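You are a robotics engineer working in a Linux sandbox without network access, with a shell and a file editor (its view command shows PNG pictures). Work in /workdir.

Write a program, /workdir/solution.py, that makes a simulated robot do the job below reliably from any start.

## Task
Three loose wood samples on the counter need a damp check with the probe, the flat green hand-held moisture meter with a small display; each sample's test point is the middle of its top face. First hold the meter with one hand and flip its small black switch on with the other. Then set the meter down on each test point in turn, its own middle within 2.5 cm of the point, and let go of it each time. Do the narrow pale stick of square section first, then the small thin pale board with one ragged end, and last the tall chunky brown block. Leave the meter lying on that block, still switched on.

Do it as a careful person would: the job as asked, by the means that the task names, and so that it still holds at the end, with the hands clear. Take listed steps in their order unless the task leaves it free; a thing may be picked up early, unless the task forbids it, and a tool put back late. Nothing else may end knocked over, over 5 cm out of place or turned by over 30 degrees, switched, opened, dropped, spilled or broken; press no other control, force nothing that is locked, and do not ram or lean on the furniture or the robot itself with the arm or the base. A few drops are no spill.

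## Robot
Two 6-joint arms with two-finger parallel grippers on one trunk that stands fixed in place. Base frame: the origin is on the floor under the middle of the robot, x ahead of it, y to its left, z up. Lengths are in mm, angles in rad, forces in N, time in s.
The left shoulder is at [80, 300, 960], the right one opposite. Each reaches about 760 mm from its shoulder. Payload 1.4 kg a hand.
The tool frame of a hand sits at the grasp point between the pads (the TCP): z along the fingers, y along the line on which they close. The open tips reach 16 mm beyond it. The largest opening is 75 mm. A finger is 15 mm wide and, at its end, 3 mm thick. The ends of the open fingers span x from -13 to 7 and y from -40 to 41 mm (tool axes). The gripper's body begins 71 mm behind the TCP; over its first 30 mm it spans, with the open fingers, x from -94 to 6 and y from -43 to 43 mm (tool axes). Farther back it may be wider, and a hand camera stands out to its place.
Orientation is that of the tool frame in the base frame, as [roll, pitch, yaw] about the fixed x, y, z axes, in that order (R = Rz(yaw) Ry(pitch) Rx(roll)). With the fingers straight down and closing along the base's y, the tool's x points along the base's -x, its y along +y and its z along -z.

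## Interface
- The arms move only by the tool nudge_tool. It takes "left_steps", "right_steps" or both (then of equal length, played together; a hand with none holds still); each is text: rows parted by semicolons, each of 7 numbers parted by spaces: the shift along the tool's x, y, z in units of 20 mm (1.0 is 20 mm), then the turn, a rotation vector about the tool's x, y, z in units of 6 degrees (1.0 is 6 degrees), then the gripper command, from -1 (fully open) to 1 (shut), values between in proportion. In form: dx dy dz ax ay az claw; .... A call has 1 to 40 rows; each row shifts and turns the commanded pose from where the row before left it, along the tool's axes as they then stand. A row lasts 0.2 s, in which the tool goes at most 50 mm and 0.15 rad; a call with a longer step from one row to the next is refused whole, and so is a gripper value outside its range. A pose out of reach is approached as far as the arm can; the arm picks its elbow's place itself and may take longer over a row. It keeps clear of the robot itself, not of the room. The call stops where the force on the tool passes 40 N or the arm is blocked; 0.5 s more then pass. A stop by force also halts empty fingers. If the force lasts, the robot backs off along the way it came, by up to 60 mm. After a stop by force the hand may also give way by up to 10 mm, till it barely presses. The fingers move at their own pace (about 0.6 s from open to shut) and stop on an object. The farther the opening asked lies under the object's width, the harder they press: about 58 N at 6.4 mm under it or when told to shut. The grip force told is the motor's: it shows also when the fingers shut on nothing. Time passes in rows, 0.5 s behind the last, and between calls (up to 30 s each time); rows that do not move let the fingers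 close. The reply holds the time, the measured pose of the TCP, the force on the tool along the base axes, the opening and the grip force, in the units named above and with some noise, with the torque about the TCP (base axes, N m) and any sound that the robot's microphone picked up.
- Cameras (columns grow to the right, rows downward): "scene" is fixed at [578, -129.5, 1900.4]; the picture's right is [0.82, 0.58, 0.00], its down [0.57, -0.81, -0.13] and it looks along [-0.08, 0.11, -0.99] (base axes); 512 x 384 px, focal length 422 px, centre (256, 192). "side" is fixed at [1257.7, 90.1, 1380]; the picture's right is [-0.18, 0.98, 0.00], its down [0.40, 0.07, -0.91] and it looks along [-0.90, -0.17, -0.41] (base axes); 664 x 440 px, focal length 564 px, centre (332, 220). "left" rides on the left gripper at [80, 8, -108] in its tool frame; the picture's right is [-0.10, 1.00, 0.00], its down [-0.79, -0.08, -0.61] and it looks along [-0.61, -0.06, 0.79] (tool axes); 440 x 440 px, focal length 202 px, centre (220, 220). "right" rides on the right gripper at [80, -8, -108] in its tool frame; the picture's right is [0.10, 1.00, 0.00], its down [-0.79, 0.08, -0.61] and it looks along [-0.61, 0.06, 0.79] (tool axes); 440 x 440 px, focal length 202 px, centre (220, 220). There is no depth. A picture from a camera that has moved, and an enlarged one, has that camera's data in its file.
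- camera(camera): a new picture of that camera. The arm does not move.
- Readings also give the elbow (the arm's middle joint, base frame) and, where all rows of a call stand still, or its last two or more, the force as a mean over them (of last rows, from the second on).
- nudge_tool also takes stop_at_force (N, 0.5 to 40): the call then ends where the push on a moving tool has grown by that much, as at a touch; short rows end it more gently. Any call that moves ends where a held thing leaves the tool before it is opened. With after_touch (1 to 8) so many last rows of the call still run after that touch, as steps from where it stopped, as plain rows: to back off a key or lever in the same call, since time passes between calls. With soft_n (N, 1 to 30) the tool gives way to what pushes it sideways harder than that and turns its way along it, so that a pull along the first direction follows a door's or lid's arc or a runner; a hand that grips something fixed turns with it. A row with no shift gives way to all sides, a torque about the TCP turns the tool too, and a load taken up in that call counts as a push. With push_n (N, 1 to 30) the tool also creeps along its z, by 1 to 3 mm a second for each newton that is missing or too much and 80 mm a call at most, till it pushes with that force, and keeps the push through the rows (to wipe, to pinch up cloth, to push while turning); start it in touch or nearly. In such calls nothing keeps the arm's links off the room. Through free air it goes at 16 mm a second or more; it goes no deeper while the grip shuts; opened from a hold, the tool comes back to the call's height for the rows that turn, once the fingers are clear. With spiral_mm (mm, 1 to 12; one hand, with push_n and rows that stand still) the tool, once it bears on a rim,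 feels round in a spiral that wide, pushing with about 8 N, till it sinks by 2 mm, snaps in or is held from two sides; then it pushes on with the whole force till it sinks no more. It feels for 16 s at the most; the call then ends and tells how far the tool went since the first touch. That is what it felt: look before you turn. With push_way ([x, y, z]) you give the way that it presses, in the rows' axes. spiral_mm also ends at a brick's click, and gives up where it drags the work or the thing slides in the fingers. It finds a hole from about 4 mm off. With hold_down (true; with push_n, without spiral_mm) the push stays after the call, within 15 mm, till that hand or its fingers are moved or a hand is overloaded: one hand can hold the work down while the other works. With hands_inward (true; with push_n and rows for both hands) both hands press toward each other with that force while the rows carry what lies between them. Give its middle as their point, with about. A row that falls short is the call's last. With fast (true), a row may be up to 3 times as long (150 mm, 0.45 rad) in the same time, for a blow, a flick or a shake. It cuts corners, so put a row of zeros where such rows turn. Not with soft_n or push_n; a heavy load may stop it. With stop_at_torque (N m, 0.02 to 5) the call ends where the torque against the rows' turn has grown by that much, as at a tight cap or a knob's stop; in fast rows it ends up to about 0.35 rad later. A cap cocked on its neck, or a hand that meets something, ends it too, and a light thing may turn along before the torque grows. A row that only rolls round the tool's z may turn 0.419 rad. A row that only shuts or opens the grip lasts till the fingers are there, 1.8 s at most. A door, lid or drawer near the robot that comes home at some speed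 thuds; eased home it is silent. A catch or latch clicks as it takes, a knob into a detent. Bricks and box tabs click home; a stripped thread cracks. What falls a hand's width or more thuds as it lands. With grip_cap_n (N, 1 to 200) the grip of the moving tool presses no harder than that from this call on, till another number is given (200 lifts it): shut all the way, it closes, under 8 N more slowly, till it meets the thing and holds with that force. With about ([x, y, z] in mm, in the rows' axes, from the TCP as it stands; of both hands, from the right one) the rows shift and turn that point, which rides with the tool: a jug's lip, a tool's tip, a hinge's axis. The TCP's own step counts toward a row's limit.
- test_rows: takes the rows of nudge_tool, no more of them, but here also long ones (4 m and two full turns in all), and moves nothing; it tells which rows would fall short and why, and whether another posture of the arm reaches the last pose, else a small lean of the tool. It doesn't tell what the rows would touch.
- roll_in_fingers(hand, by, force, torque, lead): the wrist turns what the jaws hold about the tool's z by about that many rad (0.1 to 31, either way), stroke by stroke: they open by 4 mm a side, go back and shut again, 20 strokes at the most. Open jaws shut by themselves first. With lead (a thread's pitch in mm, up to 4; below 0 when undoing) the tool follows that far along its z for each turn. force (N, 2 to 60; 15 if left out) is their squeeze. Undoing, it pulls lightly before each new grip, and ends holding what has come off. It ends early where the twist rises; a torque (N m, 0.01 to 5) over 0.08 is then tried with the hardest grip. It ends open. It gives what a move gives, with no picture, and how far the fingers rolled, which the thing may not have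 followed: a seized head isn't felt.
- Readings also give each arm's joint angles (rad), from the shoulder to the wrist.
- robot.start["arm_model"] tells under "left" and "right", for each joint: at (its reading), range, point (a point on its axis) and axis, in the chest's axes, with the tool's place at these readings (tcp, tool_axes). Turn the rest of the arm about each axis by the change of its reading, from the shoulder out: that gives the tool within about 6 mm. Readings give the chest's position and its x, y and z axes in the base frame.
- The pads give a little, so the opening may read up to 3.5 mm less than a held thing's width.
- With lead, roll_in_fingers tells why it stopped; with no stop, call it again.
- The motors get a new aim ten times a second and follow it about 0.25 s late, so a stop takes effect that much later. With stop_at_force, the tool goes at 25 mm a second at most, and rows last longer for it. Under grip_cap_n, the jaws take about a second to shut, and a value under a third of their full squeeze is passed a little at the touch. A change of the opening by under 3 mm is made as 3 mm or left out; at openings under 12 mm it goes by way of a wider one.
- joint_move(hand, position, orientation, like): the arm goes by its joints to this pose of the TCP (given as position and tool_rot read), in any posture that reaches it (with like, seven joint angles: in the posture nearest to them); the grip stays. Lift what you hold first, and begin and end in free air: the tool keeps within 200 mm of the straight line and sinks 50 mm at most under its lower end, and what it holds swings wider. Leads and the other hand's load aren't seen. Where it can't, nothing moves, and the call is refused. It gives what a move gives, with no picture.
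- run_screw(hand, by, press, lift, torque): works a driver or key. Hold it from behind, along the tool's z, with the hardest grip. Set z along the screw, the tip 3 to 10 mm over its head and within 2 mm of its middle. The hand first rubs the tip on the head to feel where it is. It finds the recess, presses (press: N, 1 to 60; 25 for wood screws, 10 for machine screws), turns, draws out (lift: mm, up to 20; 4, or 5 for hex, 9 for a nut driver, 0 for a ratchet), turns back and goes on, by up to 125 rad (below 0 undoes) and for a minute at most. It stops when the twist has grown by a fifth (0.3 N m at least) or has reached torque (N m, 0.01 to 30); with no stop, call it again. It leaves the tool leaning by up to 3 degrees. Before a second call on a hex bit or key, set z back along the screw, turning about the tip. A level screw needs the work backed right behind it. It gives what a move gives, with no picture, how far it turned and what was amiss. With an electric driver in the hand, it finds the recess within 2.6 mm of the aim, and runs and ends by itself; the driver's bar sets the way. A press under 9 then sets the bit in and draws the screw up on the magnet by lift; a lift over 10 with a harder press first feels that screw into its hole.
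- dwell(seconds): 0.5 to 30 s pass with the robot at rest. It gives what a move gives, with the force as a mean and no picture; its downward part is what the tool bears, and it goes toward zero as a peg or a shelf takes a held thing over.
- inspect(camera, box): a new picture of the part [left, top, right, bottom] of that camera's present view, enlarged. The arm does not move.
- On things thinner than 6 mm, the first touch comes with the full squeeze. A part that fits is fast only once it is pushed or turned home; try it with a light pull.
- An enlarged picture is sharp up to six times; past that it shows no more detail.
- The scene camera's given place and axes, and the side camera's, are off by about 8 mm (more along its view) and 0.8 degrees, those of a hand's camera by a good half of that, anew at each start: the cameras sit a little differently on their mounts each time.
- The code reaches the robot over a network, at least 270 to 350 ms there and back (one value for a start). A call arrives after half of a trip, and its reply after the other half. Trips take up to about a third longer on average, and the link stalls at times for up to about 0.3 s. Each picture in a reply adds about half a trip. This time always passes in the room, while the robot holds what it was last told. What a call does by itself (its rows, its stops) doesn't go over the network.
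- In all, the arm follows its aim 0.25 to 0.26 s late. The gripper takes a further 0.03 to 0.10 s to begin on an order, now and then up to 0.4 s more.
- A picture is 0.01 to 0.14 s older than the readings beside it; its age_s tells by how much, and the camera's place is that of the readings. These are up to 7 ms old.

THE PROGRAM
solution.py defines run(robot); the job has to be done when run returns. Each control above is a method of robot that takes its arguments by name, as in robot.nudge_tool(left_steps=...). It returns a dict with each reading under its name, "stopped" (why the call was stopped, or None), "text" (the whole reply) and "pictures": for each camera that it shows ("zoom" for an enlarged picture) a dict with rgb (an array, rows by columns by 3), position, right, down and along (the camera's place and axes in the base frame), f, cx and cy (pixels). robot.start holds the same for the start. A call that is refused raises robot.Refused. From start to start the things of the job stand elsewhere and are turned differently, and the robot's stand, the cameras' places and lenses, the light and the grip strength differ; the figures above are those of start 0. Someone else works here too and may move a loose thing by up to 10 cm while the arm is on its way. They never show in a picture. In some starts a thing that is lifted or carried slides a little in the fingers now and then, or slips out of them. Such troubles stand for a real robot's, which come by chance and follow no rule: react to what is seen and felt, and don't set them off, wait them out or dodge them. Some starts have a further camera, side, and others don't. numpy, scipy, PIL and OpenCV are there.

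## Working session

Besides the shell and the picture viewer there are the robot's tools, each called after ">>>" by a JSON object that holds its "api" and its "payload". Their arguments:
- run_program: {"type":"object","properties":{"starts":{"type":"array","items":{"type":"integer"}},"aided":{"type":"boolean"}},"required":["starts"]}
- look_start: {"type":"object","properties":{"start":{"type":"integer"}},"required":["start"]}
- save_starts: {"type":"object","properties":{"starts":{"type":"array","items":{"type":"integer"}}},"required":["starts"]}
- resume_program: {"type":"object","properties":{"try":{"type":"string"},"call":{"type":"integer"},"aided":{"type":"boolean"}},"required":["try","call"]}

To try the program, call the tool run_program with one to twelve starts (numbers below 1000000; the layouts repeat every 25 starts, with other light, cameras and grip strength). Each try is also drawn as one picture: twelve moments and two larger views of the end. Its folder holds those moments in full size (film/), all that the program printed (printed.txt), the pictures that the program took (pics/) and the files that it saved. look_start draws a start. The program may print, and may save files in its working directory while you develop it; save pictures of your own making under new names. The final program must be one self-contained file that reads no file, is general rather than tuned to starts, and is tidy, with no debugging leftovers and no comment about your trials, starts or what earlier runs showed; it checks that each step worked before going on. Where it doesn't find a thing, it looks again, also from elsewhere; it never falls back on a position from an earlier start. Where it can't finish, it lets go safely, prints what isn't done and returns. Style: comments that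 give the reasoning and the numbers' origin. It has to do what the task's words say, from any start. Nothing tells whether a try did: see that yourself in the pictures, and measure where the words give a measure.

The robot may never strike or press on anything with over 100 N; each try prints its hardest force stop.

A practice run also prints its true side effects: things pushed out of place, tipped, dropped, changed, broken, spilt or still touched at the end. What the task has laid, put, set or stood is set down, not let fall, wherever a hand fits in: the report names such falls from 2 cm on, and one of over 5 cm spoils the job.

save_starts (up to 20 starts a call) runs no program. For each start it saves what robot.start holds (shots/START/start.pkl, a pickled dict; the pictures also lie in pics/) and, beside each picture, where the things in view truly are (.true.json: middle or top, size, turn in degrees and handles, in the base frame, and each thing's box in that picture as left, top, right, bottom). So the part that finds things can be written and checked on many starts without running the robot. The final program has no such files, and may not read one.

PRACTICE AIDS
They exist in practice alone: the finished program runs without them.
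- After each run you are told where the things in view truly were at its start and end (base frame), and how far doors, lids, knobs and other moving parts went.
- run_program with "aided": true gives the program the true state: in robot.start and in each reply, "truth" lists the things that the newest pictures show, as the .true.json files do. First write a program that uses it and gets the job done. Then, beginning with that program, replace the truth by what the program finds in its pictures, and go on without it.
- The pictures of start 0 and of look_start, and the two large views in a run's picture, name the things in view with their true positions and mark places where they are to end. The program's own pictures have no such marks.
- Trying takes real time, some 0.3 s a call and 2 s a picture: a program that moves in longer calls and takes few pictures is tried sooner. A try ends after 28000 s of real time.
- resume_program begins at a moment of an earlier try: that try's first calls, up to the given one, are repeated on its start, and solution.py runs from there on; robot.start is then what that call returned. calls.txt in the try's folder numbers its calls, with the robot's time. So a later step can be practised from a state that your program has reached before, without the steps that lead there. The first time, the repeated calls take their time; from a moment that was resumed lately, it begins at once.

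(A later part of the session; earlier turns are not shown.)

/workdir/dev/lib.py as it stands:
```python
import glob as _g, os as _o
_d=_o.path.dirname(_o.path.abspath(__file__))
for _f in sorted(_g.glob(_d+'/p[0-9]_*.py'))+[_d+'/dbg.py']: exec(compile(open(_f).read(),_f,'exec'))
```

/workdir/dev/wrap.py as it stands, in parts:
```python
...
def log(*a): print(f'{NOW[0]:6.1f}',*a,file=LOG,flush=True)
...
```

>>> {"api": "run_program", "payload": {"starts": [6,0,2], "aided": true}}

```text
start 6: the program ran to its end; ended at 255 s after 195 calls; force stops 0; side effects: none; picture: runs/012_start6/film.png
truly, at the start (base frame, mm): moisture meter middle [484.0, 156.0, 912.0], turned -90.0 degrees; meter switch middle [439.0, 156.0, 929.0], turned to -0.0 degrees (shut 0.0, open 50.0); pale offcut middle [482.0, 377.0, 919.0], turned 9.0 degrees; rough trim block middle [440.0, 32.0, 909.0], turned -2.0 degrees; oak block middle [536.0, -72.0, 940.0], turned -4.0 degrees; left bar drawer middle [623.0, 331.0, 760.0], slid to 0.0 (shut 0.0, open 360.0); middle bar drawer middle [623.0, -174.0, 760.0], slid to 0.0 (shut 0.0, open 360.0); pen switch middle [680.0, 223.0, 924.0], turned to -0.0 degrees (shut 0.0, open 50.0); voltage pen middle [681.0, 168.0, 910.0], turned -90.0 degrees; staple gun middle [707.0, -123.0, 912.0], turned -90.0 degrees
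truly, at the end (base frame, mm): moisture meter middle [538.0, -71.0, 992.0], turned -66.0 degrees; meter switch middle [503.0, -87.0, 1009.0], turned to 50.0 degrees (shut 0.0, open 50.0); pale offcut middle [482.0, 377.0, 919.0], turned 9.0 degrees; rough trim block middle [440.0, 32.0, 909.0], turned -2.0 degrees; oak block middle [536.0, -72.0, 940.0], turned -4.0 degrees
truly, parts that move: meter switch turns from 0 (shut) to 50 (open) degrees: -0 at the start, -0 to 50 on the way, 50 at the end; left bar drawer slides from 0 (shut) to 360 (open) mm: 0 at the start, 0 to 0 on the way, 0 at the end; middle bar drawer slides from 0 (shut) to 360 (open) mm: 0 at the start, 0 to 0 on the way, 0 at the end; pen switch turns from 0 (shut) to 50 (open) degrees: -0 at the start, -0 to -0 on the way, -0 at the end; battery flap turns from 0 (shut) to 110 (open) degrees: -0 at the start, -0 to -0 on the way, -0 at the end; staple lever turns from 0 (shut) to 18 (open) degrees: -0 at the start, -0 to -0 on the way, -0 at the end; detector test button slides from 0 (shut) to 3 (open) mm: -0 at the start, -0 to -0 on the way, -0 at the end; pack release button turns from 0 (shut) to 18 (open) degrees: -0 at the start, -0 to -0 on the way, -0 at the end
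stick stick at [-1. -5.  0.] tilt 0 sw 50.0; board board at [ 2. -1.  0.] tilt 0 sw 50.0; block block at [-2. -0.  0.] tilt 0 sw 50.0

start 0: the program ran to its end; ended at 565 s after 436 calls; force stops 0; side effects: none; picture: runs/012_start0/film.png
truly, at the start (base frame, mm): moisture meter middle [593.0, 59.0, 912.0], turned -90.0 degrees; meter switch middle [548.0, 59.0, 929.0], turned to -0.0 degrees (shut 0.0, open 50.0); pale offcut middle [672.0, 178.0, 919.0], turned -179.0 degrees; rough trim block middle [600.0, -45.0, 909.0], turned -87.0 degrees; oak block middle [628.0, -276.0, 940.0], turned 92.0 degrees; left bar drawer middle [723.0, 280.0, 760.0], slid to 0.0 (shut 0.0, open 360.0); middle bar drawer middle [723.0, -224.0, 760.0], slid to 0.0 (shut 0.0, open 360.0); pen switch middle [780.0, 173.0, 924.0], turned to -0.0 degrees (shut 0.0, open 50.0); voltage pen middle [781.0, 118.0, 910.0], turned -90.0 degrees; staple gun middle [807.0, -173.0, 912.0], turned -90.0 degrees
truly, at the end (base frame, mm): moisture meter middle [634.0, -274.0, 992.0], turned -89.0 degrees; meter switch middle [595.0, -275.0, 1009.0], turned to 50.0 degrees (shut 0.0, open 50.0); pale offcut middle [672.0, 178.0, 919.0], turned -179.0 degrees; rough trim block middle [600.0, -45.0, 909.0], turned -87.0 degrees; oak block middle [628.0, -276.0, 940.0], turned 92.0 degrees
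truly, parts that move: meter switch turns from 0 (shut) to 50 (open) degrees: -0 at the start, -0 to 50 on the way, 50 at the end; left bar drawer slides from 0 (shut) to 360 (open) mm: 0 at the start, 0 to 0 on the way, 0 at the end; middle bar drawer slides from 0 (shut) to 360 (open) mm: 0 at the start, 0 to 0 on the way, 0 at the end; pen switch turns from 0 (shut) to 50 (open) degrees: -0 at the start, -0 to -0 on the way, -0 at the end; battery flap turns from 0 (shut) to 110 (open) degrees: -0 at the start, -0 to -0 on the way, -0 at the end; detector test button slides from 0 (shut) to 3 (open) mm: -0 at the start, -0 to -0 on the way, -0 at the end; staple lever turns from 0 (shut) to 18 (open) degrees: -0 at the start, -0 to -0 on the way, -0 at the end; pack release button turns from 0 (shut) to 18 (open) degrees: -0 at the start, -0 to -0 on the way, -0 at the end
trouble: the arm was stopped: stopped in row 5 (left hand): the held thing left the tool; the commanded pose is now the measured one
trouble: the meter is not where it was
trouble: the arm was stopped: stopped in row 7 (left hand): the held thing left the tool; the commanded pose is now the measured one
stick stick at [-10.   2.   0.] tilt 0 sw 50.0; stick stick at [-4.  2.  0.] tilt 0 sw 50.0; board board at [-12.  -2.   0.] tilt 0 sw 50.0; block block at [-6. -2.  0.] tilt 0 sw 50.0

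start 2: the program ran to its end; ended at 261 s after 200 calls; force stops 0; side effects: none; picture: runs/012_start2/film.png
truly, at the start (base frame, mm): moisture meter middle [562.0, 95.0, 912.0], turned -90.0 degrees; meter switch middle [517.0, 95.0, 929.0], turned to -0.0 degrees (shut 0.0, open 50.0); pale offcut middle [540.0, 285.0, 919.0], turned 152.0 degrees; rough trim block middle [499.0, -55.0, 909.0], turned -38.0 degrees; oak block middle [538.0, -193.0, 940.0], turned -17.0 degrees; middle bar drawer middle [623.0, -274.0, 760.0], slid to 0.0 (shut 0.0, open 360.0); left bar drawer middle [623.0, 230.0, 760.0], slid to 0.0 (shut 0.0, open 360.0); staple gun middle [707.0, -223.0, 912.0], turned -90.0 degrees; pen switch middle [680.0, 123.0, 924.0], turned to -0.0 degrees (shut 0.0, open 50.0); voltage pen middle [681.0, 68.0, 910.0], turned -90.0 degrees
truly, at the end (base frame, mm): moisture meter middle [539.0, -193.0, 992.0], turned -89.0 degrees; meter switch middle [501.0, -194.0, 1009.0], turned to 50.0 degrees (shut 0.0, open 50.0); pale offcut middle [540.0, 285.0, 919.0], turned 152.0 degrees; rough trim block middle [499.0, -55.0, 909.0], turned -38.0 degrees; oak block middle [538.0, -193.0, 940.0], turned -17.0 degrees
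truly, parts that move: meter switch turns from 0 (shut) to 50 (open) degrees: -0 at the start, -0 to 50 on the way, 50 at the end; middle bar drawer slides from 0 (shut) to 360 (open) mm: 0 at the start, 0 to 0 on the way, 0 at the end; left bar drawer slides from 0 (shut) to 360 (open) mm: 0 at the start, 0 to 0 on the way, 0 at the end; pen switch turns from 0 (shut) to 50 (open) degrees: -0 at the start, -0 to -0 on the way, -0 at the end; battery flap turns from 0 (shut) to 110 (open) degrees: -0 at the start, -0 to -0 on the way, -0 at the end; detector test button slides from 0 (shut) to 3 (open) mm: -0 at the start, -0 to -0 on the way, -0 at the end; pack release button turns from 0 (shut) to 18 (open) degrees: -0 at the start, -0 to -0 on the way, -0 at the end; staple lever turns from 0 (shut) to 18 (open) degrees: -0 at the start, -0 to -0 on the way, -0 at the end
stick stick at [-6. -0.  0.] tilt 0 sw 50.0; board board at [-1. -0.  0.] tilt 0 sw 50.0; block block at [-1.  0.  0.] tilt 0 sw 50.0
```

```bash
cd /workdir/dev; L=../runs/012_start0/log.txt; grep -vE "fit [0-9]+ (scene|left|right) (stick|board|block|meter|tips) 0\.[6-9][0-9] \[[^]]*\] *$|sample .* agree 0\.[6-9]|route|ink" $L | cut -c1-170 | head -120; grep -h ink ../runs/012_*/log.txt | awk '{k=$4=="scene"?"scene":"hand"; print k,($6>25?"on":"off"),$5}' | sort | awk '{k=$1" "$2; if(!(k in lo))lo[k]=$3; hi[k]=$3; n[k]++} END{for(k in lo)print k,n[k],lo[k],hi[k]}'
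```

```text
  13.8 survey
  13.8    fit 3 scene meter 0.35 [-0.9 -2.2 -7.4  0.  -0.2 -4.6] 
  13.8   err stick [16. -2.  0.] board [16. -5.  0.] block [17. -7.  0.] meter [15. -4.  0.]
  13.8   under None lit False | board at [   7. -104.   19.] tilt 0 sw -0.0
  13.8 fetch
  48.7   held left [-26.3   0.1  19.   -0.5 140.4   0.1] skew [ 1.  -1.1  0.2] shift [ 9.3 -8.7  5.1] w 51.5
  48.7 deliver left True
  56.5    fit 24 left meter 0.53 [ 1.   0.2  0.4  2.1 -0.7 -0.7] 
  56.5    fit 24 left meter 0.56 [ 0.6  0.3  0.   2.  -0.3 -0.5] 
  56.5    fit 24 left meter 0.39 [ 2.8 -0.2 -9.9  1.2  3.2 -0.5] 
  56.5    fit 24 left meter 0.35 [ -4.8  -1.4 -14.3   1.5  -2.6  -0. ] 
  56.5    fit 24 left meter 0.47 [-0.8 -2.5  3.1 -0.5  2.9 -2.7] 
  56.5    fit 24 left meter 0.50 [-1.2  2.2 -9.3  2.5  0.9 -0.6] 
  62.5 touch_down left 889.5450655882103
  69.7   down 13.7 [588.5 271.3 897.3  -0.2  -1.3   0.2]
  81.7 survey
  81.7    fit 27 scene meter 0.35 [-0.5 -5.1 -5.3  0.2 -0.6 -4.1] 
  81.7   err stick [16. -2.  0.] board [16. -5.  0.] block [17. -6.  0.] meter [13. -4.  0.]
  81.7   under None lit False | stick at [  99. -101.   38.] tilt 0 sw -0.0
  81.7 fetch
 113.5   held left [ 20.6   0.   21.3  -0.5 149.9   0.1] skew [ 0.3 -1.6 -0.1] shift [10.5 -2.9  5.6] w 52.8
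 113.5 flip left right
 116.6    !! {} stopped in row 5 (left hand): the held thing left the tool; the commanded pose is now the measured one
 116.6 PRINT trouble: the arm was stopped: stopped in row 5 (left hand): the held thing left the tool; the commanded pose is now the measured one
 126.3 survey
 126.3    fit 43 scene meter 0.35 [-1.3 -3.1 -1.  -0.  -0.7 -3.5] 
 126.3   err stick [16. -2.  0.] board [16. -5.  0.] block [17. -6.  0.] meter [13. -3.  0.]
 126.3   under None lit False | stick at [ 94. -89.  38.] tilt 0 sw -0.0
 126.3 fetch
 139.4    fit 52 left meter 0.06 [ 4.1 10.7 14.8  0.3 -1.   0.2] 
 139.4 PRINT trouble: the meter is not where it was
 148.9 survey
 148.9    fit 54 scene meter 0.36 [-0.8 -4.1 -3.5  0.2 -0.5 -3.7] 
 148.9   err stick [16. -2.  0.] board [16. -5.  0.] block [17. -6.  0.] meter [14. -2.  0.]
 148.9   under None lit False | stick at [  44. -124.   38.] tilt 0 sw -0.0
 148.9 fetch
 174.5    fit 67 left meter 0.38 [ 3.8 -0.6 -6.1 -0.4  2.8  0.2] 
 174.5    fit 67 left meter 0.28 [ 2.6 10.1  0.8  0.5  0.6 -0.9] 
 174.5    fit 67 left meter 0.24 [-1.5  2.3 -2.5 -0.7  2.   1. ] 
 174.5    fit 67 left meter 0.19 [ 3.   7.1 -0.4 -0.6 -0.6  0. ] 
 177.5   held left [-10.1  -0.3  18.3   0.2 140.   -0.2] skew [-0.1 -1.2  0.5] shift [ 8.3 -3.2  8.1] w 52.5
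 177.5 deliver left True
 182.2    fit 75 left meter 0.59 [-0.  -0.4  0.6 -0.2 -0.4 -0.4] 
 182.2    fit 75 left meter 0.59 [-0.1 -0.4  0.6 -0.2 -0.4 -0.4] 
 182.2    fit 75 left meter 0.42 [ 1.2 -0.3 -4.5 -0.1  2.7  0.2] 
 182.2    fit 75 left meter 0.23 [-0.  10.5  1.4  0.5  0.3 -1. ] 
 182.2    fit 75 left meter 0.38 [2.6 2.8 9.6 2.1 1.4 1.5] 
 182.2    fit 75 left meter 0.17 [  3.6   1.7 -12.3   0.1  -1.1  -0.2] 
 188.2 touch_down left 888.5004418068903
 192.9   down 18.4 [589.  294.3 901.5   0.1  -0.6   0.2]
 204.9 survey
 204.9    fit 78 scene meter 0.34 [-1.6 -2.8  1.   0.1 -0.7 -4.2] 
 204.9   err stick [16. -2.  0.] board [16. -5.  0.] block [17. -6.  0.] meter [13. -3.  0.]
 204.9   under None lit False | stick at [  98. -119.   38.] tilt 0 sw -0.0
 204.9 fetch
 232.4   held left [ 18.7  -0.1  18.3  -1.1 150.5   0.3] skew [ 0.  -1.6 -0. ] shift [10.7 -2.1  6.3] w 52.8
 232.4 flip left right
 263.0 press left right
 264.5    fit 102 right meter 0.82 [ 0.8 -0.3 -2.2  0.6  0.1 -0.4] FORCE 2 pt [-49.9   2.4  32.4] sw 0.5
 266.4    fit 103 right meter 0.80 [ 1.9 -0.8 -3.2  0.7  0.1 -0.6] FORCE 4 pt [-49.1   1.8  32.9] sw 1.3
 268.4    fit 104 right meter 0.73 [ 4.  -0.1 -2.7  0.6 -0.  -0.2] FORCE 6 pt [-48.6   1.8  33. ] sw 2.1
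 270.4    fit 105 right meter 0.67 [ 2.  -3.9 -1.8 -0.4  0.2 -0.1] FORCE 8 pt [-45.1   3.3  32.2] sw 3.5
 272.4    !! {'heard': 'click'} None
 272.4    fit 106 right meter 0.51 [ 2.6 -3.1 -3.6 -0.1  0.6 -0.3] FORCE 10 pt [-36.4   2.4  36.3] sw 50.0
 295.1 deliver left True
 310.3 touch_down left 888.4223865035495
 316.4   down 18.3 [585.2 293.8 901.3  -0.1  -0.1   0. ]
 328.5 survey
 328.5    fit 117 scene meter 0.35 [-0.4 -5.  -5.2  0.1 -0.6 -4.9] 
 328.5   err stick [16. -2.  0.] board [16. -5.  0.] block [17. -6.  0.] meter [13. -4.  0.]
 328.5   under None lit True | stick at [ 102. -116.   38.] tilt 0 sw 50.0
 328.5 fetch
 351.7   held left [-37.3   0.5  17.    0.  133.4  -0.9] skew [ 0.  -1.3  0.5] shift [ 6.1 -4.7  9.7] w 49.2
 351.7 deliver left True
 351.7 sight_sample left stick [691.8 174.8 938.    0.    0.  -12. ]
 369.7 touch_down left 942.0761745091215
 375.7   down 4.3 [693.1 174.  943.   -0.1  -1.1 -12. ]
 387.6 survey
 387.6    fit 146 scene meter 0.38 [-1.1  1.   8.2  0.  -0.4 -4.6] 
 387.6   err stick [15. -2.  0.] board [16. -5.  0.] block [17. -6.  0.] meter [14. -3.  0.]
 387.6   under stick lit True | stick at [-10.   2.   0.] tilt 0 sw 50.0
 387.6 fetch
 416.3    fit 158 left meter 0.47 [0.6 0.1 1.4 0.6 0.  0.2] 
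 416.3    fit 158 left meter 0.20 [-0.5  6.8 10.8  0.5 -0.9  0. ] 
 416.3    fit 158 left meter 0.32 [-5.9  2.7 13.7 -0.4 -1.3  0.2] 
 419.1    !! {} stopped in row 7 (left hand): the held thing left the tool; the commanded pose is now the measured one
 419.1 PRINT trouble: the arm was stopped: stopped in row 7 (left hand): the held thing left the tool; the commanded pose is now the measured one
 429.4 survey
 429.4    fit 160 scene meter 0.38 [-1.7  1.2  8.3 -0.  -0.3 -4.5] 
 429.4   err stick [15. -2.  0.] board [16. -5.  0.] block [17. -6.  0.] meter [15. -2.  0.]
 429.4   under stick lit True | stick at [-4.  2.  0.] tilt 0 sw 50.0
 429.4 fetch
 460.5   held left [-41.7   0.7  21.2  -1.  129.9   0.6] skew [-0.6  0.3  0.3] shift [ 7.1 -3.3  8.2] w 48.8
 460.5 deliver left True
 460.5 sight_sample left board [620.3 -50.3 919.    0.    0.   -6. ]
 478.5 touch_down left 926.5183587796453
 483.3   down 6.3 [625.  -51.9 926.4  -0.7  -1.7  -5.7]
 496.9 survey
 496.9    fit 188 scene meter 0.36 [-0.9 -0.4  9.8 -0.3  0.1  2.9] 
 496.9   err stick [16. -2.  0.] board [16. -5.  0.] block [17. -6.  0.] meter [16. -4.  0.]
 496.9   under board lit True | board at [-12.  -2.   0.] tilt 0 sw 50.0
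 496.9 fetch
 527.7   held right [-12.5   0.9  19.6  -1.2 130.1   0.3] skew [ 0.9  1.9 -1.6] shift [17.8 -7.6 -8.3] w 52.5
 527.7 deliver right True
 527.7 sight_sample right block [ 649.3 -282.5  980.     0.     0.     0. ]
 546.1 touch_down right 986.9006834116731
 552.0   down 1.5 [ 650.3 -282.2  981.7    0.    -1.1    0. ]
 561.4 survey
 561.4    fit 216 scene meter 0.34 [-5.9 -1.2  0.3 -0.  -0.3  3.5] 
 561.4   err stick [16. -2.  0.] board [16. -5.  0.] block [18. -7.  0.] meter [17. -7.  0.]
 561.4   under block lit True | block at [-6. -2.  0.] tilt 0 sw 50.0
scene off 7 0.0 0.0
hand on 47 0.0 0.514
scene on 11 0.439 0.595
hand off 22 0.0 0.097
```

```bash
cd /workdir/dev; python3 v.py 012_start0 24,67,75,158,52,106,187,215 4 400
```

```text
(no output)
```

View /workdir/dev/t.png

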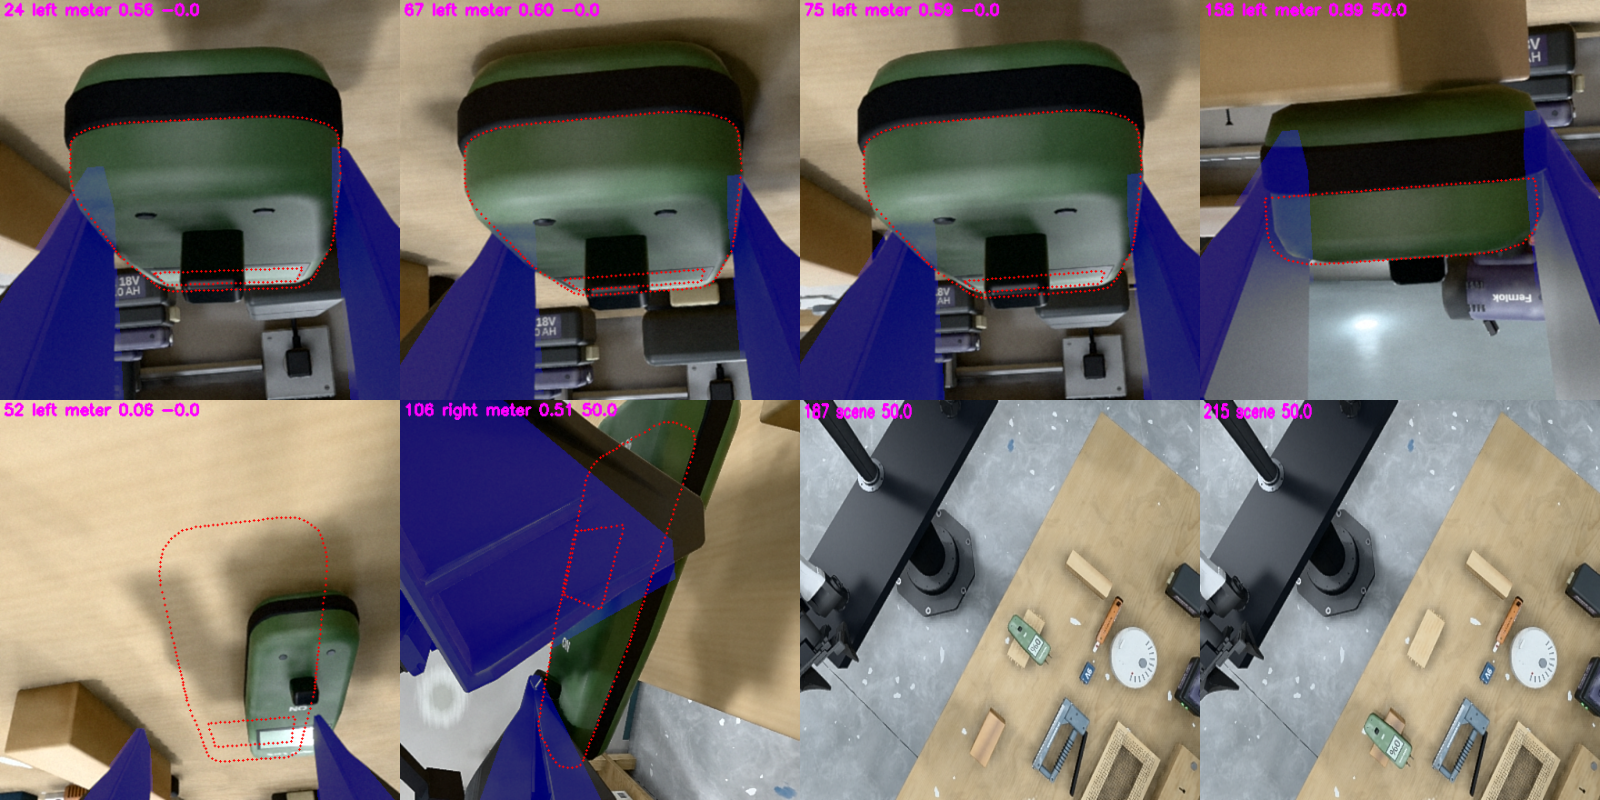

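```bash
cd /workdir/dev; grep -h "FORCE" ../runs/012_start[26]/log.txt | sed 's/.*meter \(0...\).*FORCE/\1/'; grep -h " sample " ../runs/012_*/log.txt | awk '{b=int($7*5)/5; n[b]++; s[b]+=$5; if(!(b in lo)||$5<lo[b])lo[b]=$5} END{for(b in n)print "shown",b,n[b],"mean",s[b]/n[b],"min",lo[b]}' | sort; grep -hE "(left|right) (stick|board|block)" ../runs/012_*/log.txt | grep fit; grep -h " down " ../runs/012_start[26]/log.txt; for s in 0 2 6; do stat -c '%y' ../runs/012_start$s/printed.txt; done; nproc
```

```text
0.79 2 pt [-53.1   7.1  32.1] sw 0.2
0.78 4 pt [-53.    6.8  32.2] sw 1.0
0.72 6 pt [-52.8   6.6  32.6] sw 2.2
0.73 8 pt [-42.2  11.7  33.6] sw 50.0
0.75 2 pt [-55.9   6.   32.2] sw 0.1
0.84 4 pt [-54.5   4.9  32.5] sw 0.6
0.76 6 pt [-51.4   5.1  32.4] sw 1.7
0.76 8 pt [-50.6   4.3  32.8] sw 2.2
0.72 10 pt [-45.1   4.   36.1] sw 50.0
shown 0 7 mean 0.197143 min 0.00
shown 0.2 13 mean 0.767692 min 0.61
shown 0.4 12 mean 0.77 min 0.64
shown 0.6 9 mean 0.825556 min 0.61
shown 0.8 7 mean 0.822857 min 0.72
shown 1 152 mean 0.828026 min 0.68
 357.5    fit 139 left stick 0.91 [-3.3 -3.7 -1.   0.1 -0.4 -0.5] 
 466.9    fit 181 left board 0.87 [ 4.  -0.6 -1.1  0.2 -0.4 -0.6] 
 533.5    fit 209 right block 0.82 [-2.7 -4.1 -0.6 -1.1  0.3 -0.5] 
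 107.1    fit 39 left stick 0.95 [-0.5 -0.  -7.8 -1.  -1.3 -0.2] 
 168.9    fit 67 left board 0.73 [ 3.2  1.4  1.6 -0.6 -0.2  0. ] 
 232.2    fit 95 right block 0.94 [-1.4  1.8 -1.4  0.5  0.6  0.1] 
 104.2    fit 40 left stick 0.70 [ 0.5  2.5 -1.6 -1.7 -0.1  0.3] 
 160.4    fit 68 left board 0.81 [-6.5  3.4  0.5  1.  -0.1  0.9] 
 226.2    fit 96 right block 0.91 [ 1.4  0.5 -6.4  0.8 -1.4 -0.2] 
 126.8   down 4.7 [547.6 291.5 942.6   0.1  -1.1 -11.9]
 184.2   down 3.8 [505.7 -51.9 922.7  -0.9  -0.6  -6.1]
 248.7   down 3.7 [ 542.4 -190.   983.6    0.2   -0.7    0. ]
 121.7   down -1.8 [487.8 380.2 936.    0.5  -0.6 -12.1]
 178.3   down 0.0 [449.4  34.7 918.9  -0.5  -1.1  -6.2]
 242.0   down 4.1 [545.3 -68.1 984.   -0.   -0.7  24.1]
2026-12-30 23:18:01.379790314 +0000
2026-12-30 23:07:51.522977825 +0000
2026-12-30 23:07:47.229195411 +0000
2
```

```bash
cd /workdir/dev
cat > rep.sh <<'EOF'
#!/bin/bash
# brief report of a batch: rep.sh 013
for d in /workdir/runs/$1_start*; do L=$d/log.txt
echo "== $(basename $d) fetches $(grep -c ' fetch' $L) press $(grep -c ' press' $L) F $(grep FORCE $L | tail -1 | sed 's/.*FORCE//') down $(grep ' down ' $L | awk '{printf "%s ",$3}') minfit $(grep -E 'fit [0-9]+ (left|right) (stick|board|block)' $L | awk '{printf "%s ",$6}')"
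grep -E "slope \[.*[1-9].*\] lit|Error" $L | cut -c1-130
done
EOF
chmod +x rep.sh
```

```text
(no output)
```

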